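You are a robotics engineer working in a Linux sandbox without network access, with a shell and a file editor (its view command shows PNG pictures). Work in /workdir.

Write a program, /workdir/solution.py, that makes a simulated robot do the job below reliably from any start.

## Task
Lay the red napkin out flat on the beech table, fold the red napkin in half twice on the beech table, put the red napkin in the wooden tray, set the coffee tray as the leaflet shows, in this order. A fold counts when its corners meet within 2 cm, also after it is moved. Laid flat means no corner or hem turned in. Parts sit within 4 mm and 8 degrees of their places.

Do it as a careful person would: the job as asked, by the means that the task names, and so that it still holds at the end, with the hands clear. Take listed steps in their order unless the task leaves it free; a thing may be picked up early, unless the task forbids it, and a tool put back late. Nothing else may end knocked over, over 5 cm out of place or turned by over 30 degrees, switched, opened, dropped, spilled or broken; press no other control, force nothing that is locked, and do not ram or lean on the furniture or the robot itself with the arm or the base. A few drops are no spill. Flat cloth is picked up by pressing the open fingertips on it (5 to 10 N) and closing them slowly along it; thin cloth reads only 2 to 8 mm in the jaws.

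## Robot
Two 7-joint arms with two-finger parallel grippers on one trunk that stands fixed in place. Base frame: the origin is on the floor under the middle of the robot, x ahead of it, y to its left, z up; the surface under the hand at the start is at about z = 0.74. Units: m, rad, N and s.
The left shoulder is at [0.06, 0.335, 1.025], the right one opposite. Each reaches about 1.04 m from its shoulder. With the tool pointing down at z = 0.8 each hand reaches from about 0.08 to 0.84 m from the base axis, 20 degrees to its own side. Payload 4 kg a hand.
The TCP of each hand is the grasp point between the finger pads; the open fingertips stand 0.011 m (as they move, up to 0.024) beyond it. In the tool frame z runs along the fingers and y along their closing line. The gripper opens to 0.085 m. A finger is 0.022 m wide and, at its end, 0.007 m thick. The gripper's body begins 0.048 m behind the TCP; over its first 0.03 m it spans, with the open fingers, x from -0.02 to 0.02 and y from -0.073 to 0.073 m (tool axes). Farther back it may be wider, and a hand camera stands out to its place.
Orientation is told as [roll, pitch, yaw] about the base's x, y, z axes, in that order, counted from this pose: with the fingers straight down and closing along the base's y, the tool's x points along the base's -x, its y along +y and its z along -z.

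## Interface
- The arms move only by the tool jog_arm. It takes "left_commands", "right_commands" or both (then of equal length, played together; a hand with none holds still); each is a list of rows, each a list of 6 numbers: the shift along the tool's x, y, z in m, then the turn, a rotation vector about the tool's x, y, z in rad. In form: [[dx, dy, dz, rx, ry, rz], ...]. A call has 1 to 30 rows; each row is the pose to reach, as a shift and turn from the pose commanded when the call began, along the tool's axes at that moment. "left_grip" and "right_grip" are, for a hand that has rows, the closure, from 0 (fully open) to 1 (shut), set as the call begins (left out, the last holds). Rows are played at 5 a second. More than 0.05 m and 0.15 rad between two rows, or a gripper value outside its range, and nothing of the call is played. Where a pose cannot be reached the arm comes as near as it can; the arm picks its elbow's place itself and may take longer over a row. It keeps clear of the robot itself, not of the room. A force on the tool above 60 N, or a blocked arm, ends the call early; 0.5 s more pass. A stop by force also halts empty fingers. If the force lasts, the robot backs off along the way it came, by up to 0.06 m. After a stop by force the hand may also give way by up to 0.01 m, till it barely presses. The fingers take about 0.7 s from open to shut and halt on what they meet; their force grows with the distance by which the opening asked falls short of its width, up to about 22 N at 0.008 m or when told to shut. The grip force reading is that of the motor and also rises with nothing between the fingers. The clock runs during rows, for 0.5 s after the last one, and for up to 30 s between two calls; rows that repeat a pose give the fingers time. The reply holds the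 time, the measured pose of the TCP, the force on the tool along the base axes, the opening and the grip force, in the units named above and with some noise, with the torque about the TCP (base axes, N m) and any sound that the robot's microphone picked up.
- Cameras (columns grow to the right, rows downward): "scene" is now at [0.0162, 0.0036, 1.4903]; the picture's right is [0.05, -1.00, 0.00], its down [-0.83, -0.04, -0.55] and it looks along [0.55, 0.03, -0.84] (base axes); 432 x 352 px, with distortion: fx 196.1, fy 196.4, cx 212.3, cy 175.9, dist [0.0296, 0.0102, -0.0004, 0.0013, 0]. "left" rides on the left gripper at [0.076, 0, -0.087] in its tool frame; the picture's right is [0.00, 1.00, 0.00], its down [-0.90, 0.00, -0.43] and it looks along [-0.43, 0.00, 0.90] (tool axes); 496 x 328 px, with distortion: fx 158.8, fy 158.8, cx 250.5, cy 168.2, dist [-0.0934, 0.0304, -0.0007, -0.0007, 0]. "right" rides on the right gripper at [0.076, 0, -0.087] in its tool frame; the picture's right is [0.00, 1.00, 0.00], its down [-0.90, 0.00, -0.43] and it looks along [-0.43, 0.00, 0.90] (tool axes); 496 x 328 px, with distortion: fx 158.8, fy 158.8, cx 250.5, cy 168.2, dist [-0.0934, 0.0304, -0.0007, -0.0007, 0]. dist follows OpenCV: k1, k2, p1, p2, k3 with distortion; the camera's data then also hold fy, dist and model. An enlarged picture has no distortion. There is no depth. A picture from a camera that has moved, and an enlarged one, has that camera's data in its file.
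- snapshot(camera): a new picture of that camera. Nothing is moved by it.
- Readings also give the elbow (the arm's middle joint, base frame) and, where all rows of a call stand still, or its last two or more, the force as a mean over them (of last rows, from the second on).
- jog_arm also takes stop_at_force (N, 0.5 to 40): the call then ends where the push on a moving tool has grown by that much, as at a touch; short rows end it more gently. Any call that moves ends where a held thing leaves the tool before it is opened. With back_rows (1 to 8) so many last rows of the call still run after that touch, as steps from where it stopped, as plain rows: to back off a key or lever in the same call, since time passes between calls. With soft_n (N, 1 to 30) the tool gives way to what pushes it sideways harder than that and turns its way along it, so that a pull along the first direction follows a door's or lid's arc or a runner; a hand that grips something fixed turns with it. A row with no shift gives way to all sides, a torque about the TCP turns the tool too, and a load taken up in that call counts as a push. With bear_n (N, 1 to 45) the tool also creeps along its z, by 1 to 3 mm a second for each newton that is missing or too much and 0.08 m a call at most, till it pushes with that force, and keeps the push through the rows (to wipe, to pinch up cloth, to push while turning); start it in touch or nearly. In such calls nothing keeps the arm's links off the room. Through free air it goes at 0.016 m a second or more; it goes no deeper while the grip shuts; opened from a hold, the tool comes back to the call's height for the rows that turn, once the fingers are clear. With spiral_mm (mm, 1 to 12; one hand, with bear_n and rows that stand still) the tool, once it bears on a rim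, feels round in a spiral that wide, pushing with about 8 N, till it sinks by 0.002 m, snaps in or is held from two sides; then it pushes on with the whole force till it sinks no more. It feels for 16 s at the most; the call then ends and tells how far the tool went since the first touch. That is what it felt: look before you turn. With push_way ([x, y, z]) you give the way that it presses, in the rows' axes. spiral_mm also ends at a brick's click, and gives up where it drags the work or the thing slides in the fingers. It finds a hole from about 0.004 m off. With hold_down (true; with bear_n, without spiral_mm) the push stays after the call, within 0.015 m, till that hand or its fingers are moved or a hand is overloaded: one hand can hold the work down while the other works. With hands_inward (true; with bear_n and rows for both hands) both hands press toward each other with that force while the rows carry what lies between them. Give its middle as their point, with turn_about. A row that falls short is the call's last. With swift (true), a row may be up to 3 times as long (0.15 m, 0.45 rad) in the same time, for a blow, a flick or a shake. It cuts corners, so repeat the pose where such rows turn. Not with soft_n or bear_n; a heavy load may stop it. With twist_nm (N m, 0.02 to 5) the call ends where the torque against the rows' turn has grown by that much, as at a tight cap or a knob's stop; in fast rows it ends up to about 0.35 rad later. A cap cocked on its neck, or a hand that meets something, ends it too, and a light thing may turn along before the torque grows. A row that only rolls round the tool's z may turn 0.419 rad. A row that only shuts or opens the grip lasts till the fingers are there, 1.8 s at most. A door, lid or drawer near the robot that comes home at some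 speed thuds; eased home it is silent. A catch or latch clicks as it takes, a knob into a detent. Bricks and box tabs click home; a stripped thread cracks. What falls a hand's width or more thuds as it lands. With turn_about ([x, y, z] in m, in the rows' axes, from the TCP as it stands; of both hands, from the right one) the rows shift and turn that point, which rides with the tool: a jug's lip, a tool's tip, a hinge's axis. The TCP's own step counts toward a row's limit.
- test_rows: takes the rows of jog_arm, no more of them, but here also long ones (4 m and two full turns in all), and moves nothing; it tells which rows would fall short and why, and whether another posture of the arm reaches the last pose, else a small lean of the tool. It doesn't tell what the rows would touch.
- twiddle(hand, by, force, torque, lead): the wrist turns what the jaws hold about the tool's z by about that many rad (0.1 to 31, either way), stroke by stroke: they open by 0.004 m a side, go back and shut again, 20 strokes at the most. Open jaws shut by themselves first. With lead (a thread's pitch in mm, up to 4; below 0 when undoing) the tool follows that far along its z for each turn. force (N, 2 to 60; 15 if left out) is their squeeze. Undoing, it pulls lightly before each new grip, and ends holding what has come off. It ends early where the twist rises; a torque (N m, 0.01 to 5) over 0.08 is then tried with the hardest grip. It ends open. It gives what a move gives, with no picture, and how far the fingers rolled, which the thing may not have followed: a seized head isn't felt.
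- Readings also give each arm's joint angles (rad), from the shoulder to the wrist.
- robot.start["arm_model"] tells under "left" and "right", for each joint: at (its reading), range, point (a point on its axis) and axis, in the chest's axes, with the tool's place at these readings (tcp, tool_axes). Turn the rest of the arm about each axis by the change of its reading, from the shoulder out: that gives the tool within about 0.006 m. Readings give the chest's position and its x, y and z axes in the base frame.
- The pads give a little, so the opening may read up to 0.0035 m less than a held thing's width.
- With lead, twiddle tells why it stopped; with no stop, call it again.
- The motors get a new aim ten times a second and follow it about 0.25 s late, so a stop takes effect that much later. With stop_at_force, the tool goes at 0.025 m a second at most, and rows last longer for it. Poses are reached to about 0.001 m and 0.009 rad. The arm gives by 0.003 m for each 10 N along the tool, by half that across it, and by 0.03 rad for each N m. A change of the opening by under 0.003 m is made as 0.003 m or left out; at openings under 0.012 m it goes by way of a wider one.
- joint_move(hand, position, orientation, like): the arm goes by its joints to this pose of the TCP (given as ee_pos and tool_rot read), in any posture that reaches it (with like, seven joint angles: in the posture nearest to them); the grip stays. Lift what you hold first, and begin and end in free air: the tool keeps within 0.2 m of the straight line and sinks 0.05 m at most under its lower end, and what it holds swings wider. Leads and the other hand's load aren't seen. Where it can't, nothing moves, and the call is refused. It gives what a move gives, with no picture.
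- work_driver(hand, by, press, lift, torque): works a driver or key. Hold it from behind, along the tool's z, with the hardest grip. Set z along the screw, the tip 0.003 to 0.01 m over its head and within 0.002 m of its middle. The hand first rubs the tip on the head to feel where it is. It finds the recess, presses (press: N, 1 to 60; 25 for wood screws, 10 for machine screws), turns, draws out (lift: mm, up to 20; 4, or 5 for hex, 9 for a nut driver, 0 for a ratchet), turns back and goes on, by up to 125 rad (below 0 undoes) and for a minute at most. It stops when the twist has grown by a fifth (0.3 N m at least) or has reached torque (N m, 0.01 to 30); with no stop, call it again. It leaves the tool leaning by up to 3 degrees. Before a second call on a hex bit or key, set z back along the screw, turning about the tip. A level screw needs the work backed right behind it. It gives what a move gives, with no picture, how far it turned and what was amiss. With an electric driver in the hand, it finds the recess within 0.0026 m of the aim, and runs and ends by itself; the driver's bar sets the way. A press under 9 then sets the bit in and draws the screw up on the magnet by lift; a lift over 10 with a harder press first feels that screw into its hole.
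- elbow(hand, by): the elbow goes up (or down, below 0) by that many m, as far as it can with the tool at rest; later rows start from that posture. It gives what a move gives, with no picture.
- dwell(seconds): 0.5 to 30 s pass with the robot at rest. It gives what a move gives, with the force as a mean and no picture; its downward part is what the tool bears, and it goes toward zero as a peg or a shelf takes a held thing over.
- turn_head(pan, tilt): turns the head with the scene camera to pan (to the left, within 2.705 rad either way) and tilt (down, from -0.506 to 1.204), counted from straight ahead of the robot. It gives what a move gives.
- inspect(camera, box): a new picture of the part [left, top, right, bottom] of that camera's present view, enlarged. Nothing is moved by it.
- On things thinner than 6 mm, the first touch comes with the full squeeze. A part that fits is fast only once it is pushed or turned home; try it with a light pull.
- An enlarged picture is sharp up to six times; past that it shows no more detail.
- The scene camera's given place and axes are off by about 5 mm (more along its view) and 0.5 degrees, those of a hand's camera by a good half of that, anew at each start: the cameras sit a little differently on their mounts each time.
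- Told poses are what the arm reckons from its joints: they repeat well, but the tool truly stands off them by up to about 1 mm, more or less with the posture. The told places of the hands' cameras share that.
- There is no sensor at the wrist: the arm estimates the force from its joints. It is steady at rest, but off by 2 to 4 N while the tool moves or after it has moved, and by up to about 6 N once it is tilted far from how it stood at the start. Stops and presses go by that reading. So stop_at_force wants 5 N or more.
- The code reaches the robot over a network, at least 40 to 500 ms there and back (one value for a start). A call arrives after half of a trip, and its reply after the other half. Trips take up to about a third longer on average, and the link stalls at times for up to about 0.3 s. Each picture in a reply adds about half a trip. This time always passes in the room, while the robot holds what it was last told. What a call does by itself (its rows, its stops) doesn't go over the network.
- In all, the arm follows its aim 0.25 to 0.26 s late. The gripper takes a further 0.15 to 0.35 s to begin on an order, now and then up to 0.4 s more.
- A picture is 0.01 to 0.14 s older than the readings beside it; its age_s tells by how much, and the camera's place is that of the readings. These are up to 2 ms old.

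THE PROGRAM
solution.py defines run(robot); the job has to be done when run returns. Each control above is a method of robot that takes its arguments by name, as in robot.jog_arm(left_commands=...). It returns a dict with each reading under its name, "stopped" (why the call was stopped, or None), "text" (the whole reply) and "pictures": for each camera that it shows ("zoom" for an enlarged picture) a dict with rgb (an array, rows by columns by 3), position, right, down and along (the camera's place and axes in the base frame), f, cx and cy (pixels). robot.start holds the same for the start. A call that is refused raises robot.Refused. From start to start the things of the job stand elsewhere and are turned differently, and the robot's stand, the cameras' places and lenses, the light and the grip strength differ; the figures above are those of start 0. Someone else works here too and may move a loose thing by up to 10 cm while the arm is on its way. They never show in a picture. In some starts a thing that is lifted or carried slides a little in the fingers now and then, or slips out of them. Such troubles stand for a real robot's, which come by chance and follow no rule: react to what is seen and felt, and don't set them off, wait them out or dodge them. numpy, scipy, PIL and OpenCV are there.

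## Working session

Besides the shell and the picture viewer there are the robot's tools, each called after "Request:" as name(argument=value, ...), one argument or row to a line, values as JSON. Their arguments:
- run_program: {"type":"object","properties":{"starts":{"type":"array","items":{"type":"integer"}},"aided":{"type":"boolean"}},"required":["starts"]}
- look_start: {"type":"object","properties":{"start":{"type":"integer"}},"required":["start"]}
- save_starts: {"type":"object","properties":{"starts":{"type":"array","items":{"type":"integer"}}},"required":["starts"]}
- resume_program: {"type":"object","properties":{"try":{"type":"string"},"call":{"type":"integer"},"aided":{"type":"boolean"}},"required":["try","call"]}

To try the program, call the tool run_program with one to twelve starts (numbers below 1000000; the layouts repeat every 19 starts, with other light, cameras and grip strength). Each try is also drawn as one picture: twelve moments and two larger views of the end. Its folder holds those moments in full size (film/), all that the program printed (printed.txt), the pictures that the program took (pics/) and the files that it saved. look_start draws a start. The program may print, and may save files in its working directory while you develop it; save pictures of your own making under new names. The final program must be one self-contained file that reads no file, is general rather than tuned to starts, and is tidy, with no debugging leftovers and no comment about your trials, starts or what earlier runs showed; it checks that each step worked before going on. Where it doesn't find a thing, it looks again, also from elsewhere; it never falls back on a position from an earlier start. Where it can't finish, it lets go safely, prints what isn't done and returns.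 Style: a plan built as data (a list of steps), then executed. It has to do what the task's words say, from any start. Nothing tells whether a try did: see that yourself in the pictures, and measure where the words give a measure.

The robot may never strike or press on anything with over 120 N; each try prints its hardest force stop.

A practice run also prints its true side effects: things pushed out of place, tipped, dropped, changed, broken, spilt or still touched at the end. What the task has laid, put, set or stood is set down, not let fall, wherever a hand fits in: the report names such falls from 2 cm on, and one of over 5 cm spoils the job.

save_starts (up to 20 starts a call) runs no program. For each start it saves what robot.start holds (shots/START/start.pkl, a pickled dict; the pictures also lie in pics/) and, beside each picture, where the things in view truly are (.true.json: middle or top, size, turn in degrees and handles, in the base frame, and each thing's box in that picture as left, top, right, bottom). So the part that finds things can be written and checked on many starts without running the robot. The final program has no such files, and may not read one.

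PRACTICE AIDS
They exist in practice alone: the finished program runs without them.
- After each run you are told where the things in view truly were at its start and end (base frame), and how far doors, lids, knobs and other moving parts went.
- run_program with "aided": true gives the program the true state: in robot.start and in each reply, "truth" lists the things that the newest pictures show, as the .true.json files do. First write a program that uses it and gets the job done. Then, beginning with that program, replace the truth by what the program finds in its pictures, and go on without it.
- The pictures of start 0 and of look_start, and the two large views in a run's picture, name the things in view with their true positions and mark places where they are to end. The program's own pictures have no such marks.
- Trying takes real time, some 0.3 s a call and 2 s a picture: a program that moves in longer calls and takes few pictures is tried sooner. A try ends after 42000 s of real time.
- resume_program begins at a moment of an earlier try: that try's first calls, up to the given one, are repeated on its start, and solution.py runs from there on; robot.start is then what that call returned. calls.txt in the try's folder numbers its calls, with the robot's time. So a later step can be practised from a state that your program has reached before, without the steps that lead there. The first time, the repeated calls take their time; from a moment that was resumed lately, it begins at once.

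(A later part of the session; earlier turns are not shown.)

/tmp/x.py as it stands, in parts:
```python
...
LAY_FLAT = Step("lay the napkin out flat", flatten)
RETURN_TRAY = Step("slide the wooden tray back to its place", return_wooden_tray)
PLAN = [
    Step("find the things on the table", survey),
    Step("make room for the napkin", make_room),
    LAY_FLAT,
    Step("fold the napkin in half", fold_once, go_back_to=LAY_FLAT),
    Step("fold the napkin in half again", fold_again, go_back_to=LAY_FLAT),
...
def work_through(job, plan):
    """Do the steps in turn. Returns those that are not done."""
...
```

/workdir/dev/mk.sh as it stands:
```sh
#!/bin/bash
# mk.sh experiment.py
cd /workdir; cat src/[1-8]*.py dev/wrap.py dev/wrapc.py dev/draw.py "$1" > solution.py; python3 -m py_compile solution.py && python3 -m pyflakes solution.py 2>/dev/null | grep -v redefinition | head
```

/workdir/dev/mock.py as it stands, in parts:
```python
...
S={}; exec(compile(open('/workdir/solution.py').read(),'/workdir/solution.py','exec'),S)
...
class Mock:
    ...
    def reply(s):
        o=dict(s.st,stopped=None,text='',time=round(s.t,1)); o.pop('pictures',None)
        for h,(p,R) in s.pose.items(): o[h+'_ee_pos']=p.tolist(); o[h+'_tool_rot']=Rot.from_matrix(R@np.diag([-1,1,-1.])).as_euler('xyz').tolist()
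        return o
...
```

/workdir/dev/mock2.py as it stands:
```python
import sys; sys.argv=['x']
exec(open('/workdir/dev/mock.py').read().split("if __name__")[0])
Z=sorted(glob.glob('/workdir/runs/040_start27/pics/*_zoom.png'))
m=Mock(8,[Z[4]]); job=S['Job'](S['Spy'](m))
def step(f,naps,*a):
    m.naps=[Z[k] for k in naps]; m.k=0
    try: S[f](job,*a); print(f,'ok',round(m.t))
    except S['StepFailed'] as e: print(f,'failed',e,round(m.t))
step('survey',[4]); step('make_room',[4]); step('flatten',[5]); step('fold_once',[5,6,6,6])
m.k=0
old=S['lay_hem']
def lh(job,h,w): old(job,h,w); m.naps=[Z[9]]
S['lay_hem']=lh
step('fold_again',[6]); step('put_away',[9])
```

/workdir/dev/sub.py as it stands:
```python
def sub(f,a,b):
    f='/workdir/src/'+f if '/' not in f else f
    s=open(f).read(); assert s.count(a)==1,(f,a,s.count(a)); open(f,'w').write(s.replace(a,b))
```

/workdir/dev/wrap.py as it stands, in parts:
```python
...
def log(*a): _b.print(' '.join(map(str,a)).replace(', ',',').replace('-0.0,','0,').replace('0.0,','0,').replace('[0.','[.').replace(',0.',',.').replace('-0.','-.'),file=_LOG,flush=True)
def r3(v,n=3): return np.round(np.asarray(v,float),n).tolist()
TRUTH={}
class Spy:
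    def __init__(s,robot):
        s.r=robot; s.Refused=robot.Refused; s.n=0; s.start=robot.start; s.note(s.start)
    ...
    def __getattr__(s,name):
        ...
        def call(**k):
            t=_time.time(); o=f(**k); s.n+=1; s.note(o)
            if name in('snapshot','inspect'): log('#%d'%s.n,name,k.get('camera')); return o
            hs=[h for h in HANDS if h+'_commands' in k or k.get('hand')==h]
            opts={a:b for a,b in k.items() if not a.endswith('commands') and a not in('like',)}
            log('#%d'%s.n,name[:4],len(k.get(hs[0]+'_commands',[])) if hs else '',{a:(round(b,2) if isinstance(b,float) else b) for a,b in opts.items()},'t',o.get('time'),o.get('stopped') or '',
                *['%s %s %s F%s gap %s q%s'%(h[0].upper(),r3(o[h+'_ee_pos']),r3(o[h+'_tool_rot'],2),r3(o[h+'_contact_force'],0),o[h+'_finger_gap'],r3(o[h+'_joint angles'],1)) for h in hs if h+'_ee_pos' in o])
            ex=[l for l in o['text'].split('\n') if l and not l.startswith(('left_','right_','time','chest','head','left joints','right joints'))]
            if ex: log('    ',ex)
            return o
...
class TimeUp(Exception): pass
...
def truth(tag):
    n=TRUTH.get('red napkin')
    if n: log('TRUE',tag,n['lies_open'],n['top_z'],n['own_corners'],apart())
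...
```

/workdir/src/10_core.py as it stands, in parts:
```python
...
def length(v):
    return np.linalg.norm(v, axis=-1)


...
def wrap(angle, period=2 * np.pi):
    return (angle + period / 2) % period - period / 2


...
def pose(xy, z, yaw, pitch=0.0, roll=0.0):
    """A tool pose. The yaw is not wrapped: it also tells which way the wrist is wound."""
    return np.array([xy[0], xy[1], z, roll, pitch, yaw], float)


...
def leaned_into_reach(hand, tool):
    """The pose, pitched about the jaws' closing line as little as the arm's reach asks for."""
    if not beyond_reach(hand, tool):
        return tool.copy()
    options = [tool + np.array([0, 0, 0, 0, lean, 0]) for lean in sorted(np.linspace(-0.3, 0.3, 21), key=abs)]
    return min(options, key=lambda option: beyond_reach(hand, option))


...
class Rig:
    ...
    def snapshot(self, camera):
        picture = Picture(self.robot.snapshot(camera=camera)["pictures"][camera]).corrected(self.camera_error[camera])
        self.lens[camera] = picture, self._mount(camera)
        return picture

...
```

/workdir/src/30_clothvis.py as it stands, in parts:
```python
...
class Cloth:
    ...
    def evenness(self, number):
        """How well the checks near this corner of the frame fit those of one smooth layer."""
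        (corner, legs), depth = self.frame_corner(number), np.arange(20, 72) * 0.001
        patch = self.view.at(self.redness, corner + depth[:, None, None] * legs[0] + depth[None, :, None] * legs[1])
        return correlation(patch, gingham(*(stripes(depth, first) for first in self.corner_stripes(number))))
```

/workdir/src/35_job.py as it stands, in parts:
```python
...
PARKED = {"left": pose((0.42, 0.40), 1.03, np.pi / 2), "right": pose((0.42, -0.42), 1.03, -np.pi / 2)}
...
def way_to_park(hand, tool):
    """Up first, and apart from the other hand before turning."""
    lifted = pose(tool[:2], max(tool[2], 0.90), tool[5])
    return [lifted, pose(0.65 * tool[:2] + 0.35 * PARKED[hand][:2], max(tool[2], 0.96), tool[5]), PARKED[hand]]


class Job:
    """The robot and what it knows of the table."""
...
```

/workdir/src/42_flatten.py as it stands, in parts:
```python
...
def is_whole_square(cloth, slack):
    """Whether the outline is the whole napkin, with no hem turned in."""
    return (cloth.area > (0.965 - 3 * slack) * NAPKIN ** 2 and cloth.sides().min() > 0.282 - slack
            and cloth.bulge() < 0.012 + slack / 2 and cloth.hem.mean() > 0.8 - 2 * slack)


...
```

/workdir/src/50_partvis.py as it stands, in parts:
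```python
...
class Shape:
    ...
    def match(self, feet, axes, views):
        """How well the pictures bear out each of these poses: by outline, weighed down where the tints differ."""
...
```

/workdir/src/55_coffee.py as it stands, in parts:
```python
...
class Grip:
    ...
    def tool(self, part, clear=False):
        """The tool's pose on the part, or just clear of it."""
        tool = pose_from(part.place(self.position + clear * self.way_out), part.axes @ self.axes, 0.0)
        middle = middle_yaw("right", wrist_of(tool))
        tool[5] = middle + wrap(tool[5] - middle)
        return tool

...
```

```bash
cd /workdir; cat src/55_coffee.py; cat dev/wrapc.py
```

```text
# ---------------------------------------------------------------- finding the coffee things

PART_TRAYS = ("crockery tray", "coffee tray")
SEATS = {"cup": ("saucer", 0.005), "lid": ("dish", 0.0215)}   # what these stand on, and how high above its foot

# The radii and heights of upright cylinders that cover each part, however it is turned.
HULLS = {"saucer": [(0.046, 0.020)], "cup": [(0.0285, 0.055), (0.046, 0.050)], "tumbler": [(0.025, 0.072)],
         "dish": [(0.027, 0.027)], "lid": [(0.0275, 0.018), (0.018, 0.028), (0.007, 0.046)],
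         "bottle": [(0.015, 0.060), (0.008, 0.080)]}
CUP_HANDLE = (0.037, 0.0, 0.050)


def hand_points(gap):
    """Points on the outside of the fingers, the hand's body and its camera, in the tool's axes."""
    finger = ((0, 0), (0.008, 0), (0.008, 0.015), (0.011, 0.03), (0.022, 0.04), (0.031, 0.05), (0.033, 0.075))
    return np.array([(x, sense * (gap / 2 + out), fingertip(gap) - back)
                     for out, back in finger for sense in (1, -1) for x in (-0.012, 0, 0.012)]
                    + [(x, sense * y, z) for x in (-0.02, 0, 0.02) for sense in (1, -1)
                       for y, z in ((0.053 + gap / 5, -0.043), (0.07, -0.06), (0.07, -0.09))]
                    + [(x, y, -0.065) for x in (-0.03, 0.03, 0.065, 0.10) for y in (-0.025, 0, 0.025)]
                    + [(x, y, z) for x in (-0.045, 0.045) for y in (-0.045, 0.045) for z in (-0.12, -0.2)])


def obstacles(job, name):
    """Cylinders that cover the other parts, as rows of x, y, top and radius."""
    return [(*part.place((0, 0, height)), radius)
            for part in job.parts.values() if part.name != name for radius, height in HULLS[part.name]]


def strain(job, tool, outline, posts):
    """How ill a pose suits the right arm: not at all if it is within reach and the outline clears these cylinders."""
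    reach = wrist_reach("right", tool)
    points = tool[:3] + outline @ axes_of(tool).T
    xy, z = points[:, :2], points[:, 2]
    things = job.room.things
    room = np.min([things["leaflet"].outside_by(xy) + 0.3 * (z - TABLE_Z) - 0.01, z - TABLE_Z + 0.008]
                  + [np.maximum(np.abs(things[tray].outside_by(xy)), z - FLOOR_Z) for tray in PART_TRAYS]
                  + [np.maximum(length(xy - (x, y)) - radius, z - top) for x, y, top, radius in posts])
    beyond = max(WRIST_NEAREST + 0.005 - reach, reach - 0.68, 0.28 - length(wrist_of(tool)[:2]), 0)
    return (beyond / 0.015) ** 2 + (max(0.015 - room, 0) / 0.012) ** 2 + 3 * (not yaw_allowed("right", tool))


def stand_over(job, xy, z, facing=None):
    """Hold the right hand's camera nearly over this place, at a yaw that suits the arm and lets it see this heading."""
    rig = job.rig
    now = rig.aim["right"]

    def cost(tool):
        near_leaflet = job.room.things["leaflet"].outside_by(hand_discs(tool)[:2]).min()
        blind = facing is not None and abs(wrap(tool[5] - facing)) > 1.5
        leaned = leaned_into_reach("right", tool)
        return (50 * max(wrist_reach("right", tool) - 0.66, beyond_reach("right", leaned)) + abs(leaned[4]) + blind
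                + 3 * (not yaw_allowed("right", leaned)) + 30 * max(0.03 - near_leaflet, 0) + 0.1 * abs(tool[5] - now[5]))

    tool = min((pose(xy + 0.05 * unit(yaw), z, yaw) for yaw in np.radians(np.arange(-300, 1, 30))), key=cost)
    rig.dash({"right": [shifted(now, max(0.90 - now[2], 0)), leaned_into_reach("right", tool)]}, {"right": FULL_GAP})


def floor_under(job, name, xy):
    """The height of a part's foot if it stands here."""
    base, rise = SEATS.get(name, (None, 0))
    if base in job.parts and length(job.parts[base].foot[:2] - xy) < 0.015:
        return job.parts[base].foot[2] + rise
    on_tray = min(job.room.things[tray].outside_by(xy) for tray in PART_TRAYS) < 0.005
    return FLOOR_Z if on_tray else TABLE_Z


def view_over(job, xy):
    """A view down on this place, with the parts that are set left out."""
    stand_over(job, xy, 0.98)
    view = View(job.rig.snapshot("right"), 0.8)
    for name in job.parts_set:
        view.blank(job.parts[name].bounds(0.002))
    return view


def look_over(job, xy):
    """Note where the parts that are not yet set stand about this place. Returns those that show."""
    view, feet = view_over(job, xy), at_height(xy + lattice(np.eye(2) * 0.003, 60), FLOOR_Z)
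    found = parts_in(view, feet, set(SHAPES) - set(job.parts_set))
    for name, part in found.items():
        part.axes = upright(job.parts[name].turn if name in job.parts else job.room.things["crockery tray"].yaw)
    job.parts.update(found)
    return found


def close_view(job, part, margin=0.015):
    return View(job.rig.enlarge("right", part.bounds(margin)), 1.2)


def two_close_views(job, part):
    rig = job.rig
    stand_over(job, part.middle[:2], 0.91)
    first = close_view(job, part, 0.025)
    rig.dash({"right": shifted(rig.aim["right"], xy=-0.07 * unit(rig.aim["right"][5]))})
    return [first, close_view(job, part, 0.025)]


def look_for_fallen(job, name, xy):
    """The part's pose if it lies on its side about this place, else None."""
    middles = at_height(xy + lattice(np.eye(2) * 0.004, 38), FLOOR_Z + FALLEN[name].radius)
    view = view_over(job, xy)
    parts_in(view, middles - (0, 0, FALLEN[name].radius), set(SHAPES) - {name, *job.parts_set})
    rough = fallen_part_in(view, middles, name)
    part = rough.fitted_freely(two_close_views(job, rough))
    return part if part.fallen and part.score > part.shape.least else None


def look_closely(job, rough):
    """The part's exact pose, from two pictures taken near where it is thought to stand, or None."""
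    name, views = rough.name, two_close_views(job, rough)
    foot = at_height(rough.foot[:2], floor_under(job, name, rough.foot[:2]))
    part = Part(name, foot, upright(rough.turn)).fitted(views, 0.012)
    leaning = part.fitted(views, 0.001, free=5)
    if leaning.tilt > np.radians(5) and leaning.score > part.score + 0.03:
        part = leaning
    if part.score < part.shape.least:
        return None
    if name == "bottle":
        return read_label(job, part)
    if part.shape.period:
        part = part.with_marks_found(views) or part
    job.parts[name] = part
    return part


def read_label(job, bottle):
    """The bottle, turned as its label shows when it is looked at from one side after another."""
    for aside in (0.0, np.pi / 2, -np.pi / 2, np.pi):
        facing = bottle.turn + np.pi / 2 + aside
        stand_over(job, bottle.foot[:2] - 0.1 * unit(facing), 0.88, facing)
        views = [close_view(job, bottle)]
        seen = bottle.fitted(views, 0.003).with_marks_found(views)
        if seen:
            job.parts["bottle"] = Part("bottle", bottle.foot, seen.axes, bottle.score)
            return job.parts["bottle"]
    return None


def find_part(job, name):
    """Look for a part on the crockery tray, then where it was last, then all round; first standing, then fallen."""
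    crockery, tray = (job.room.things[tray].centre for tray in PART_TRAYS)
    likely = [crockery, job.parts[name].middle[:2]] if name in job.parts else [crockery]
    around = [centre + (0, aside) for centre in (crockery, tray) for aside in (0.18, -0.18)]
    for places in (likely, [tray, crockery + (0.12, 0), *around]):
        for xy in places:
            found = look_over(job, xy)
            part = look_closely(job, found[name]) if name in found else None
            if part:
                return part
        for xy in places[::-1] if name in FALLEN else ():
            part = look_for_fallen(job, name, xy)
            if part:
                return part
    raise StepFailed(f"the {name} is not to be seen")


def move_coffee_tray(job, tray):
    """Note a new pose of the copper tray, and so of the parts on it."""
    old, job.room.things["coffee tray"] = job.room.things["coffee tray"], tray
    for part in map(job.parts.get, job.parts_set):
        part.foot[:2], part.axes = tray.place(old.local(part.foot[:2])), upright(tray.yaw - old.yaw) @ part.axes


def track_coffee_tray(job):
    """Bring the copper tray's place up to date if its rim shows elsewhere. Tells whether it shows at all."""
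    things = job.room.things
    tray, score = tray_in(View(job.rig.snapshot("right"), 0.8), things["coffee tray"], 0.11)
    if score > 0.55 and length(tray.corners() - things["coffee tray"].corners()).max() > 0.012:
        move_coffee_tray(job, tray)
    return score > 0.55


def rings_in(picture, tray):
    """The rings that show, each as its place on the tray and its pixel."""
    found = [(local, ring_in(picture, tray.place(local), radius, 0.014)) for local, radius in RINGS.values()]
    return [(local, picture.project(at_height(xy, FLOOR_Z))) for local, xy in found if xy is not None]


def gauge_camera(job):
    """See the copper tray's rings from three sides. That tells where the tray is and how the right camera sits."""
    rig, things = job.rig, job.room.things
    job.park()
    for _ in range(4):
        sightings = []
        for yaw in (-np.pi / 2, -np.pi, -0.3):
            rig.dash({"right": pose(things["coffee tray"].centre + 0.04 * unit(yaw), 0.93, yaw)})
            track_coffee_tray(job)
            tray = things["coffee tray"]
            picture = rig.enlarge("right", at_height(tray.corners(), FLOOR_Z))
            if len(rings_in(picture, tray)) < 3 <= len(rings_in(picture, Box(tray.centre, tray.yaw + np.pi, tray.size))):
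                tray.yaw += np.pi
            sightings += [(picture, *ring) for ring in rings_in(picture, tray)]

        def misfit(guess):
            box = Box(guess[:2], guess[2], tray.size)
            off = [picture.corrected(guess[3:]).project(at_height(box.place(local), FLOOR_Z)) - pixel
                   for picture, local, pixel in sightings]
            return np.concatenate([np.ravel(off) / 0.4, guess[3:6] / 0.003, guess[6:] / 0.005])

        if len(sightings) >= 7:
            fit = least_squares(misfit, [*tray.centre, tray.yaw, *np.zeros(6)], x_scale=0.001, loss="soft_l1", f_scale=2)
            scatter = np.percentile(np.abs(fit.fun[:-6]), 75)
            if scatter < 5:
                things["coffee tray"] = Box(fit.x[:2], fit.x[2], tray.size)
                rig.camera_error["right"] += fit.x[3:]
                if scatter < 2.3 and length(fit.x[3:6]) < 0.005:
                    return
    raise StepFailed("the rings on the coffee tray are not to be seen")


# ---------------------------------------------------------------- setting the coffee tray

# For each part: its width in the jaws, the opening to come with, the radius and the height of the point to take it
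# by, how far the tool leans outward there, and into how many ways to grip it a full turn is divided.
HOLDS = {"saucer": (0.003, 0.014, 0.0456, 0.0203, 0.56, 48), "cup": (0.057, 0.073, 0.0, 0.040, 0.0, 48),
         "tumbler": (0.048, 0.064, 0.0, 0.055, 0.0, 10), "dish": (0.054, 0.067, 0.0, 0.022, 0.0, 48),
         "lid": (0.0124, 0.030, 0.0, 0.040, 0.0, 24), "bottle": (0.030, 0.042, 0.0, 0.047, 0.0, 48)}
FINGER_OVERLAP = 0.010   # how far the fingertips go past that point


class Grip:
    """A way to hold a part: the tool's pose in the part's own axes."""

    def __init__(self, name, yaw, pitch):
        self.width, self.opening, radius, height, lean, _ = HOLDS[name]
        self.yaw, self.pitch = yaw, pitch
        straight = axes_of(pose((0, 0), 0, yaw, roll=-lean))
        self.axes = straight @ Rotation.from_rotvec((0, pitch, 0)).as_matrix()
        self.position = (at_height(radius * unit(yaw + np.pi / 2), height)
                         + (FINGER_OVERLAP - fingertip(self.width)) * self.axes[:, 2])
        self.way_out = -straight[:, 2] * (SHAPES[name].height - height + FINGER_OVERLAP + 0.015)

    def tool(self, part, clear=False):
        """The tool's pose on the part, or just clear of it."""
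        tool = pose_from(part.place(self.position + clear * self.way_out), part.axes @ self.axes, 0.0)
        middle = middle_yaw("right", wrist_of(tool))
        tool[5] = middle + wrap(tool[5] - middle)
        return tool

    def held(self, name, tool):
        """The part's pose while the tool holds it."""
        axes = axes_of(tool) @ self.axes.T
        return Part(name, tool[:3] - axes @ self.position, axes)

    def holds(self, gap):
        return gap > max(self.width - 0.008, 0.0007)


class CrossGrip(Grip):
    """A way to hold a fallen part: across its middle, with the tool aslant, so that it can also hold it upright."""

    def __init__(self, name, yaw, pitch):
        super().__init__(name, yaw, pitch)
        self.opening = min(self.width + 0.024, FULL_GAP)
        self.position = (0, 0, min(HOLDS[name][3], 0.04)) + (0.005 - fingertip(self.width)) * self.axes[:, 2]
        self.way_out = -0.055 * self.axes[:, 2]


def place_of(job, name):
    """The pose that the leaflet gives a part."""
    tray = job.room.things["coffee tray"]
    if name in SEATS:
        base, rise = SEATS[name]
        return Part(name, job.parts[base].place((0, 0, rise)), upright(tray.yaw))
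    return Part(name, at_height(tray.place(RINGS[name][0]), FLOOR_Z), upright(tray.yaw))


def choose_grip(job, part, goal):
    """The grip that suits both places best, and how much a plain round part is to be turned from its old lie."""
    _, opening, _, _, lean, ways = HOLDS[part.name]
    yaws, outline = 2 * np.pi * np.arange(ways) / ways, hand_points(opening)
    twists = wrap(yaws[None, :] - yaws[:, None])
    posts = {where: obstacles(job, part.name) + [(*where.place(CUP_HANDLE), 0.009)] * (part.name == "cup")
             for where in (part, goal)}
    options = []
    for pitch in [0.0] if lean else np.linspace(-0.3, 0.3, 7):
        grips = [Grip(part.name, yaw, pitch) for yaw in yaws]
        here, there = (np.array([strain(job, grip.tool(where), outline, posts[where]) for grip in grips])
                       for where in (part, goal))
        costs = here[:, None] + there + (100 if part.shape.period else 1) * np.abs(twists) + 0.5 * abs(pitch)
        costs += 0.02 * np.abs([grip.tool(part)[5] + 1.0 for grip in grips])[:, None]
        first, last = np.unravel_index(np.argmin(costs), costs.shape)
        options.append((costs[first, last], grips[first], twists[first, last]))
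    return min(options, key=lambda option: option[0])[1:]


def pick_up(job, part, grip):
    """Close the jaws on the part, if it is still there. Tells whether they hold it."""
    rig, clear = job.rig, grip.tool(part, clear=True)
    rig.dash({"right": shifted(clear, max(0.90 - clear[2], 0.0))}, {"right": grip.opening})
    rig.move({"right": clear}, speed=0.15, rest=1)
    seen = part if part.fallen else part.fitted([close_view(job, part)], 0.008)
    if seen.score < 0.6 * part.shape.least or length(seen.foot - part.foot) > 0.004:
        return False
    if rig.move({"right": grip.tool(part)}, speed=0.025, rest=1, stop_at_force=8):
        rig.stay(["right"], gap=max(grip.width - 0.012, 0.0), rows=3)
        if grip.holds(rig.gap("right")) and rig.gap("right") < grip.width + 0.006:
            return True
        rig.stay(["right"], gap=grip.opening)
    rig.move({"right": clear}, speed=0.08)
    return False


def carry(job, part, grip, places):
    """Carry the part over these tool places, as low as is safe. Tells whether it is still held."""
    rig, start, posts = job.rig, job.rig.aim["right"], obstacles(job, part.name)
    load = Part(part.name, (0, 0, 0), np.eye(3)).bounds(0.016 if part.name == "cup" else 0.0)
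    outline = np.concatenate([hand_points(grip.width), (load - grip.position) @ grip.axes])

    def route(z):
        return [shifted(tool, z - tool[2]) for tool in (start, *places)]

    def worst(z):
        return max(strain(job, tool, outline, posts)
                   for first, last in itertools.pairwise(route(z)) for tool in np.linspace(first, last, 12))

    lowest = max(tool[2] for tool in places) + 0.03
    height = min(lowest + np.arange(0, 0.1, 0.01), key=lambda z: worst(z) + z)
    rig.move({"right": route(height)[:1]}, speed=0.08)
    if grip.holds(rig.gap("right")):
        rig.move({"right": route(height)[1:2]}, speed=0.15, spin=0.6, rest=1)
    job.parts[part.name] = grip.held(part.name, rig.aim["right"])
    return grip.holds(rig.gap("right"))


def sight_place(job, name):
    """Look at the ring or the part that this part is to stand on. Tells whether it is where it was thought."""
    rig, tray, goal = job.rig, job.room.things["coffee tray"], place_of(job, name)
    if name in SEATS:
        base = job.parts[SEATS[name][0]]
        seen = base.fitted([close_view(job, base)], 0.010)
        xy = seen.foot[:2] if seen.score > 0.6 * base.shape.least else None
    else:
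        xy = ring_in(rig.enlarge("right", goal.bounds(0.015)), goal.foot[:2], RINGS[name][1], 0.014)
    if xy is None:
        return False
    shift = xy - goal.foot[:2]
    if length(shift) > 0.002:
        move_coffee_tray(job, Box(tray.centre + shift, tray.yaw, tray.size))
    return True


def set_down(job, name, grip, tool):
    """Lower the held part till it stands, with the tool at about this pose, and let go. Tells whether it got there."""
    rig = job.rig
    above = shifted(tool, max(rig.aim["right"][2] - tool[2], 0.03))
    rig.move({"right": [above, shifted(tool, 0.03)]}, speed=0.12, rest=1)
    if rig.move({"right": shifted(tool, 0.005)}, speed=0.025, stop_at_force=6):
        rig.move({"right": shifted(tool, -0.001)}, speed=0.008, rest=1, stop_at_force=6)
    if rig.aim["right"][2] > tool[2] + 0.003 and grip.holds(rig.gap("right")) and "force" not in (rig.reply["stopped"] or ""):
        rig.move({"right": above}, speed=0.08, rest=1)
        return False
    job.parts[name] = grip.held(name, rig.aim["right"])
    rig.stay(["right"], gap=grip.opening, rows=2)
    clear = grip.tool(job.parts[name], clear=True)
    if not rig.move({"right": clear}, speed=0.06):
        rig.move({"right": clear}, speed=0.06)
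    return True


def put_down(job, part, grip, twist):
    """Carry the part to its place and stand it there. Where that fails, stand it back where it was."""
    rig = job.rig

    def goal():
        place = place_of(job, part.name)
        return grip.tool(Part(part.name, place.foot, place.axes @ upright(twist)))

    for _ in range(4):
        if not carry(job, part, grip, [shifted(goal(), xy=0.055 * unit(goal()[5])), goal()]):
            return
        sighted = sight_place(job, part.name)
        if sighted and set_down(job, part.name, grip, goal()):
            return
        rig.move({"right": shifted(rig.aim["right"], 0.06)}, speed=0.12, rest=1)
        if sighted:
            rig.repose("right", shifted(grip.tool(part), 0.16))
        else:
            track_coffee_tray(job)
    if carry(job, part, grip, [grip.tool(part)]) and not set_down(job, part.name, grip, grip.tool(part)):
        raise StepFailed(f"the {part.name} could not be set down")


def stand_up(job, part):
    """Turn a fallen part upright and stand it on a free place beside the crockery tray or on it."""
    room, name, posts = job.room, part.name, obstacles(job, part.name)
    crockery = room.things["crockery tray"]
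    places = crockery.centre + lattice(np.eye(2) * 0.04, 6)
    off_rim = crockery.outside_by(places)
    places = places[room.on_table(places, 0.06) & (room.clearance(places, but="crockery tray") > 0.06)
                    & (np.abs(off_rim) > 0.04) & (off_rim < 0.085)
                    & np.all([length(places - (x, y)) > radius + 0.055 for x, y, _, radius in posts], axis=0)]
    goals = [Part(name, at_height(xy, floor_under(job, name, xy) - 0.002), upright(turn))
             for xy in places for turn in np.radians(np.arange(0, 360, 30))]

    def cost(grip, where):
        tool = grip.tool(where)
        toward_robot = -axes_of(tool)[:2, 2] @ direction(tool[:2] - (0.06, -0.335))
        return (strain(job, tool, hand_points(grip.opening), posts) + 8 * max(toward_robot - 0.6, 0) + tool[4] ** 2
                + 4 * max(-3.8 - tool[5], 0))

    grips = [CrossGrip(name, yaw, sense * pitch) for yaw in (0, np.pi) for sense in (1, -1)
             for pitch in np.linspace(0.3, 1.3, 6)]
    grips = sorted(grips, key=lambda grip: cost(grip, part))[:5]
    options = [(here + cost(grip, goal) + 0.3 * abs(grip.tool(goal)[5] - yaw) + 2 * length(goal.foot - part.foot), grip, goal)
               for grip in grips for here, yaw in [(cost(grip, part), grip.tool(part)[5])] for goal in goals]
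    _, grip, goal = min(options, key=lambda option: option[0] + job.chance.normal(0, 0.2))
    job.parts[name] = part
    if pick_up(job, part, grip) and carry(job, part, grip, [grip.tool(goal)]):
        if not set_down(job, name, grip, grip.tool(goal)):
            raise StepFailed(f"the {name} could not be set down")
    job.rig.move({"right": shifted(job.rig.aim["right"], 0.08)})


def sits_at(part, goal, slack=1.0):
    """Whether a part stands at its place, with room to spare for the camera's error."""
    turn = wrap(part.turn - goal.turn, part.shape.period) if part.shape.period else 0.0
    return (length(part.foot - goal.foot) < 0.0025 * slack and abs(turn) < np.radians(5) * slack
            and part.tilt < np.radians(5) * slack)


def set_part(job, name):
    """Bring one part to its place on the coffee tray, and see that it stands there."""
    part = None
    for attempt in range(8):
        if job.rig.wound_up("right"):
            job.park(["right"])
        part = part or find_part(job, name)
        if part.fallen:
            stand_up(job, part)
            part = None
            continue
        grip, twist = choose_grip(job, part, place_of(job, name))
        if pick_up(job, part, grip):
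            put_down(job, part, grip, twist)
        part = look_closely(job, job.parts[name])
        if part and sits_at(part, place_of(job, name), 1.0 + 0.08 * attempt):
            job.parts_set.append(name)
            return
    raise StepFailed(f"the {name} would not stand at its place")

# ---- coffee logging
FULL={'saucer':'coffee saucer','cup':'guest cup','tumbler':'small water tumbler','dish':'brass sweet dish','lid':'domed dish lid','bottle':'lemon cologne bottle'}
def true_foot(k):
    t=TRUTH.get(FULL[k])
    if not t: return None
    y=np.radians(t['yaw']); return np.r_[t['centre'][:2]-0.010*unit(y)*(k=="cup"),t['foot_top_z'][0]],y,t['tilt']
def vs_truth(p):
    t=true_foot(p.name); o='%s sc%.2f tilt%.0f'%(p.name,p.score,np.degrees(p.tilt))
    if t is None: return o+' at %s turn %.0f'%(r3(p.foot,4),np.degrees(p.turn))
    return o+' err%s turn%+.0f Ttilt%s'%(r3(1000*(p.foot-t[0]),1),np.degrees(wrap(p.turn-t[1])),t[2])
def true_tray():
    t=TRUTH.get('copper coffee tray'); return t and Box(t['centre'][:2],np.radians(t['yaw']),(0.25,0.15))
_QUIET=[0]
def _wrap(name,after):
    f=globals()[name]
    def g(*a,**k):
        o=f(*a,**k); after(o,*a); return o
    globals()[name]=g
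_fitted=Part.fitted
def fitted(self,views,reach,free=2):
    o=_fitted(self,views,reach,free)
    if reach!=0.002: log('  fit',len(views),free,vs_truth(o))
    return o
Part.fitted=fitted
_marks=Part.with_marks_found
def marks(self,views):
    o=_marks(self,views); log('  marks',o and vs_truth(o)); return o
Part.with_marks_found=marks
_wrap('look_over',lambda o,job,xy: log('OVER',r3(xy),[vs_truth(p) for p in o.values()]))
_wrap('look_closely',lambda o,job,r: log('CLOSE',r.name,o and vs_truth(o),o and 'goal off %s'%r3(1000*(o.foot-place_of(job,r.name).foot),1)))
_wrap('choose_grip',lambda o,job,p,g: log('GRIP',p.name,'yaw',round(np.degrees(o[0].yaw)),'pitch',r3(o[0].pitch),'twist',r3(o[1])))
_wrap('pick_up',lambda o,job,p,g: log('PICK',p.name,o,job.rig.gap('right')))
def _tray(job):
    b=job.room.things['coffee tray']; t=true_tray(); return t and (r3(1000*(b.centre-t.centre),1),round(np.degrees(b.yaw-t.yaw),1))
_wrap('gauge_camera',lambda o,job: log('GAUGE',r3(1000*job.rig.camera_error['right'],1),_tray(job)))
_wrap('track_coffee_tray',lambda o,job: log('TRACK',o,_tray(job)))
_wrap('ring_in',lambda o,P,xy,r,reach: log('  ring',r,None if o is None else r3(1000*(o-xy),1)))
def _sight(o,job,name):
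    p=job.parts[name]; log('SIGHT',name,o,_tray(job)); 
    if IN_HAND:
        v=close_view(job,p); log('  inhand expected',vs_truth(p),'score there %.2f'%p.shape.match(p.foot[None],p.axes[None],[v])[0]); p.fitted([v],0.003,5)
_wrap('sight_place',_sight)
IN_HAND=False
def verdict():
    t=true_tray()
    for k in FULL:
        f=true_foot(k)
        if f and t:
            ring=RINGS[SEATS.get(k,(k,))[0]][0]
            print(k,r3(1000*(t.local(f[0][:2])-ring),1),f[0][2],round(np.degrees(wrap(f[1]-t.yaw))),f[2],end='; ')
```

```bash
cd /workdir; nproc; python3 - <<'E'
exec(open('dev/sub.py').read())
sub('35_job.py','''    lifted = pose(tool[:2], max(tool[2], 0.90), tool[5])
    return [lifted, pose(0.65 * tool[:2] + 0.35 * PARKED[hand][:2], max(tool[2], 0.96), tool[5]), PARKED[hand]]
''','''    lifted = pose(tool[:2], max(tool[2], 0.90), tool[5])
    apart = pose(0.65 * tool[:2] + 0.35 * PARKED[hand][:2], max(tool[2], 0.96), tool[5])
    return [leaned_into_reach(hand, lifted), leaned_into_reach(hand, apart), PARKED[hand]]
''')
s=open('dev/wrap.py').read()
s=s.replace("'left joints','right joints'))]","'left joints','right joints')) and 'stops so far' not in l]")
open('dev/wrap.py','w').write(s)
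s=open('dev/mock2.py').read()
s=s.replace("old=S['lay_hem']","old=S['wipe_down']").replace("def lh(job,h,w): old(job,h,w);","def lh(*a): old(*a);").replace("S['lay_hem']=lh","S['wipe_down']=lh")
open('dev/mock2.py','w').write(s)
E
cat src/90_plan.py dev/wu.py > /tmp/x.py; dev/mk.sh /tmp/x.py; mkdir -p /tmp/mk; cd /tmp/mk; python3 /workdir/dev/mock2.py 2>&1 | tail -20; cat /workdir/dev/mock.py | head -70
```

```text
2
survey ok 3
make_room ok 15
flatten failed the napkin would not lie flat 1505
fold_once ok 1527
(est 15) fold_again ok 1574
put_away failed the napkin does not lie folded in the wooden tray 1600
"""kinematic mock with planar pictures: catches exceptions, row limits and reach faults"""
import sys,os,json,glob,pickle,random,numpy as np,cv2
from scipy.spatial.transform import Rotation as Rot
os.makedirs('/tmp/mock',exist_ok=True); os.chdir('/tmp/mock'); open('log.txt','w').close()
S={}; exec(compile(open('/workdir/solution.py').read(),'/workdir/solution.py','exec'),S)
def loadp(path):
    p=json.load(open(path[:-4]+'.json')); p['rgb']=cv2.imread(path)[:,:,::-1].copy(); return p
class Refused(Exception): pass
class Mock:
    Refused=Refused
    def __init__(s,n,naps):
        s.start=pickle.load(open(f'/workdir/shots/{n}/start.pkl','rb')); s.st=dict(s.start); s.naps=naps; s.k=0
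        s.T={t['name']:t for t in json.load(open(f'/workdir/shots/{n}/pics/000_scene.true.json'))['things']}
        s.v=S['TopView'](S['Picture'](s.start['pictures']['scene']),(0,-0.9),(1,0.9),0.001,0.748)
        s.bg=(s.v.rgb-4).copy(); W=s.T['wooden tray']; s.wm=S['Box'](W['centre'][:2],np.radians(W['yaw']),(0.26,0.26)).outside_by(s.v.xy)<0
        s.sprite=s.bg[s.wm]; s.wood=np.median(s.bg[(s.v.xy[...,0]>0.28)&(s.v.xy[...,0]<0.6)&(abs(s.v.xy[...,1])<0.5)],0)
        s.bg[s.wm]=s.wood; s.bg[(np.linalg.norm(s.v.xy-s.T["red napkin"]["centre"][:2],axis=-1)<0.15)&(s.v.xy[...,0]<0.55)]=s.wood
        s.ws=np.zeros(2); s.hold=False; s.t=0
        s.pose={h:(np.array(s.st[h+'_ee_pos']),S['axes_of'](np.r_[0,0,0,s.st[h+'_tool_rot']])) for h in('left','right')}
    def world(s):
        im=s.bg.copy(); r,c=np.nonzero(s.wm); im[r-int(s.ws[0]*1000),c-int(s.ws[1]*1000)]=s.sprite
        f=s.naps[s.k%len(s.naps)]; v=S['TopView'](S['Picture'](loadp(f)),(0.2,-0.2),(0.6,0.3)); c=S['Cloth'](v,v.xy[...,0]>0)
        r,q=np.nonzero(c.mask); d=(c.middle-[0.38,0.03])*1000; w=np.median(v.rgb[~c.mask],0)
        im[r+400+int(d[0]),q+600+int(d[1])]=(v.rgb[c.mask]-4)*s.wood/w
        return np.clip(im,0,255).astype(np.uint8)
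    def reply(s):
        o=dict(s.st,stopped=None,text='',time=round(s.t,1)); o.pop('pictures',None)
        for h,(p,R) in s.pose.items(): o[h+'_ee_pos']=p.tolist(); o[h+'_tool_rot']=Rot.from_matrix(R@np.diag([-1,1,-1.])).as_euler('xyz').tolist()
        return o
    def jog_arm(s,**k):
        m=3 if k.get('swift') else 1
        assert not(k.get('swift') and 'bear_n' in k)
        for h in('left','right'):
            if h+'_commands' not in k: continue
            rows=np.array(k[h+'_commands']); assert 1<=len(rows)<=30; p,R=s.pose[h]; prev=np.zeros(6)
            for r in rows:
                assert np.linalg.norm(r[:3]-prev[:3])<=0.05*m,(r,prev); assert (Rot.from_rotvec(prev[3:]).inv()*Rot.from_rotvec(r[3:])).magnitude()<=0.15*m,(r,prev); prev=r
                q=p+R@r[:3]; w=q-0.31*(R@Rot.from_rotvec(r[3:]).as_matrix())[:,2]; d=np.linalg.norm(w-[0.06,0.335*S['SIDE'][h],1.025])
                if not 0.245<d<0.72: print('reach',h,q.round(3),round(d,3))
            if h+'_grip' in k:
                g=0.085*(1-k[h+'_grip']); was=s.st[h+'_finger_gap']; s.hold=h=='left' and g==0 and abs(p[2]-0.780)<0.002
                if g>0.015 and 0<was<0.002 and h=='left': s.k+=1
                s.st[h+'_finger_gap']=max(g,0.006 if s.hold else 0.0015)
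            if s.hold and h=='left': s.ws+=(R@rows[-1,:3])[:2]
            s.pose[h]=(p+R@rows[-1,:3],R@Rot.from_rotvec(rows[-1,3:]).as_matrix())
        s.t+=len(rows)/5+0.7; return s.reply()
    def cam(s,c):
        d=dict(s.start['pictures'][c]); d['dist']=None
        if c!='scene':
            p,R=s.pose[c]; d.update(position=p+R@[.076,0,-.087],right=R@[0,1,0],down=R@[-.903,0,-.43],along=R@[-.43,0,.903])
        d['fy']=d['f']; return d
    def render(s,d,W,H):
        u,v=np.meshgrid(np.arange(W),np.arange(H)); ray=((u-d['cx'])/d['f'])[...,None]*d['right']+((v-d['cy'])/d['f'])[...,None]*d['down']+np.array(d['along'])
        X=d['position']+ray*((0.744-d['position'][2])/np.minimum(ray[...,2:],-1e-3))
        d['rgb']=S['sample'](cv2.GaussianBlur(s.world(),(0,0),0.8),s.v.pixel(X[...,:2])); return d
    def snapshot(s,camera):
        d=s.cam(camera); H,W=d['rgb'].shape[:2]; return dict(s.reply(),pictures={camera:s.render(d,W,H)})
    def inspect(s,camera,box):
        d=s.cam(camera); H,W=d['rgb'].shape[:2]; k=min(W/(box[2]-box[0]),H/(box[3]-box[1]))
        d.update(f=d['f']*k,fy=d['f']*k,cx=(d['cx']-box[0])*k,cy=(d['cy']-box[1])*k)
        return dict(s.reply(),pictures={'zoom':s.render(d,int(k*(box[2]-box[0])),int(k*(box[3]-box[1])))})
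    def turn_head(s,**k): return s.reply()
    def dwell(s,**k): return s.reply()
    def joint_move(s,hand,position,orientation,like=None):
        s.pose[hand]=(np.array(position),S['axes_of'](np.r_[0,0,0,orientation])); s.st[hand+'_joint angles']=like; return s.reply()
if __name__=='__main__':
    n=int(sys.argv[1]); naps=[sorted(glob.glob(f'/workdir/runs/{a}/pics/*_zoom.png'))[int(b)] for a,b in (x.split(':') for x in sys.argv[2:])]
    S['run'](Mock(n,naps))
```

```bash
cd /workdir; for r in 036 037 038 039 040 041 042 043 044; do n=$(ls -d runs/${r}_* 2>/dev/null | wc -l); d=$(ls -d runs/${r}_* 2>/dev/null | head -1); [ -n "$d" ] && echo $r n=$n $(grep -h -E '^(START|END)' $d/log.txt | tr '\n' ' ') $(tail -1 $d/calls.txt | cut -c1-60); done
```

```text
036 n=1 START 1798733717.784422 END 1798734807.6180935 147 233.0 s inspect
037 n=1 START 1798735580.9668972 END 1798735833.67476 135 215.7 s snapshot
038 n=1 START 1798735897.5392196 END 1798736194.347317 135 216.3 s snapshot
039 n=1 START 1798736544.9569252 END 1798737070.240087 132 213.3 s inspect
040 n=12 START 1798739480.472002 END 1798745076.5617237 275 469.5 s inspect
041 n=1 START 1798749103.2354355 END 1798749765.309195 147 298.3 s snapshot
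042 n=12 START 1798750637.6816614 END 1798767187.921742 710 1409.8 s inspect
044 n=3 START 1798770311.142226 END 1798770772.4805284 46 61.0 s joint_move
```

```bash
cd /workdir; cat > dev/wd.py <<'E'


import builtins as _b
_SHORT={'find the things on the table':'survey','make room for the napkin':'room','lay the napkin out flat':'flat','fold the napkin in half':'fold1','fold the napkin in half again':'fold2','put the napkin in the wooden tray':'tray','slide the wooden tray back to its place':'back'}
T0=_time.time()
def real(): return _time.time()-T0
_PHASE=['']
def far3():
    n=TRUTH.get('red napkin')
    if not n: return ''
    C=np.array(n['own_corners']); return '%d/%d'%(apart()[-1],1000*max(length(a-b) for a,b in itertools.combinations(C,2)))
def print(*a,**k):
    s=' '.join(map(str,a)); log('PRINT',s,'real %.0f'%real())
    m=re.match(r'(\d+) s, done: (.*)',s); n=TRUTH.get('red napkin')
    if m:
        w=_SHORT.get(m[2]); _PHASE[0]=w
        if w=='flat': _b.print('flat',m[1],n and n['lies_open'],end='; ')
        elif w=='fold1': _b.print(w,n and apart()[:2],end='; ')
        elif w in('fold2','tray'): _b.print(w,m[1],far3(),end='; ')
        elif m[2].startswith('take the hands'): _b.print('end',m[1],end='; ')
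    else:
        if 'could not' in s: _PHASE[0]=''; s=s.split(':')[-1]+' '+far3()
        _b.print(s,**{'end':'; ',**k})
_look2=look_at_napkin
def look_at_napkin(job):
    c=_look2(job)
    if TRUTH and (real()>REAL_FLAT and _PHASE[0] not in('flat','fold1','fold2') and not is_whole_square(c,0.004) or real()>REAL_FLAT+1500): raise TimeUp()
    return c
LIMIT[0]=1e9
_spread=corner_spread
def corner_spread(job,cloth,number):
    o=_spread(job,cloth,number); log('SPREAD %.1f true %s'%(1000*o,far3()),'even',r3([cloth.evenness(k) for k in range(4)],2)); _b.print('(est %.0f)'%(1000*o),end=' '); return o
_wipe=wipe_down
def wipe_down(job,*a):
    if TRUTH: job.rig.robot.snapshot(camera='scene'); truth('prewipe')
    return _wipe(job,*a)
REAL_FLAT=6600
def run(robot):
    job=Job(Spy(robot)); log('START',_time.time())
    try:
        if not TRUTH: work_through(job,PLAN)
        else:
            cut=PLAN.index(RETURN_TRAY); left=work_through(job,PLAN[:cut])
            while not left and real()<REAL_FLAT-1500:
                _PHASE[0]=''; left=work_through(job,PLAN[PLAN.index(LAY_FLAT):cut])
    except TimeUp: print('time up',job.rig.reply['time'])
    except Exception: log(_tb.format_exc()); print(_tb.format_exc()[-300:])
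    log('END',_time.time())
E
cat src/90_plan.py dev/wd.py > /tmp/x.py; dev/mk.sh /tmp/x.py; cd /tmp/mk; python3 /workdir/dev/mock2.py 2>&1 | tail -20; cp -r /workdir/src /workdir/old/src_045
```

```text
survey ok 3
make_room ok 15
flatten failed the napkin would not lie flat 1505
fold_once ok 1527
(est 15) fold_again ok 1574
put_away failed the napkin does not lie folded in the wooden tray 1600
```

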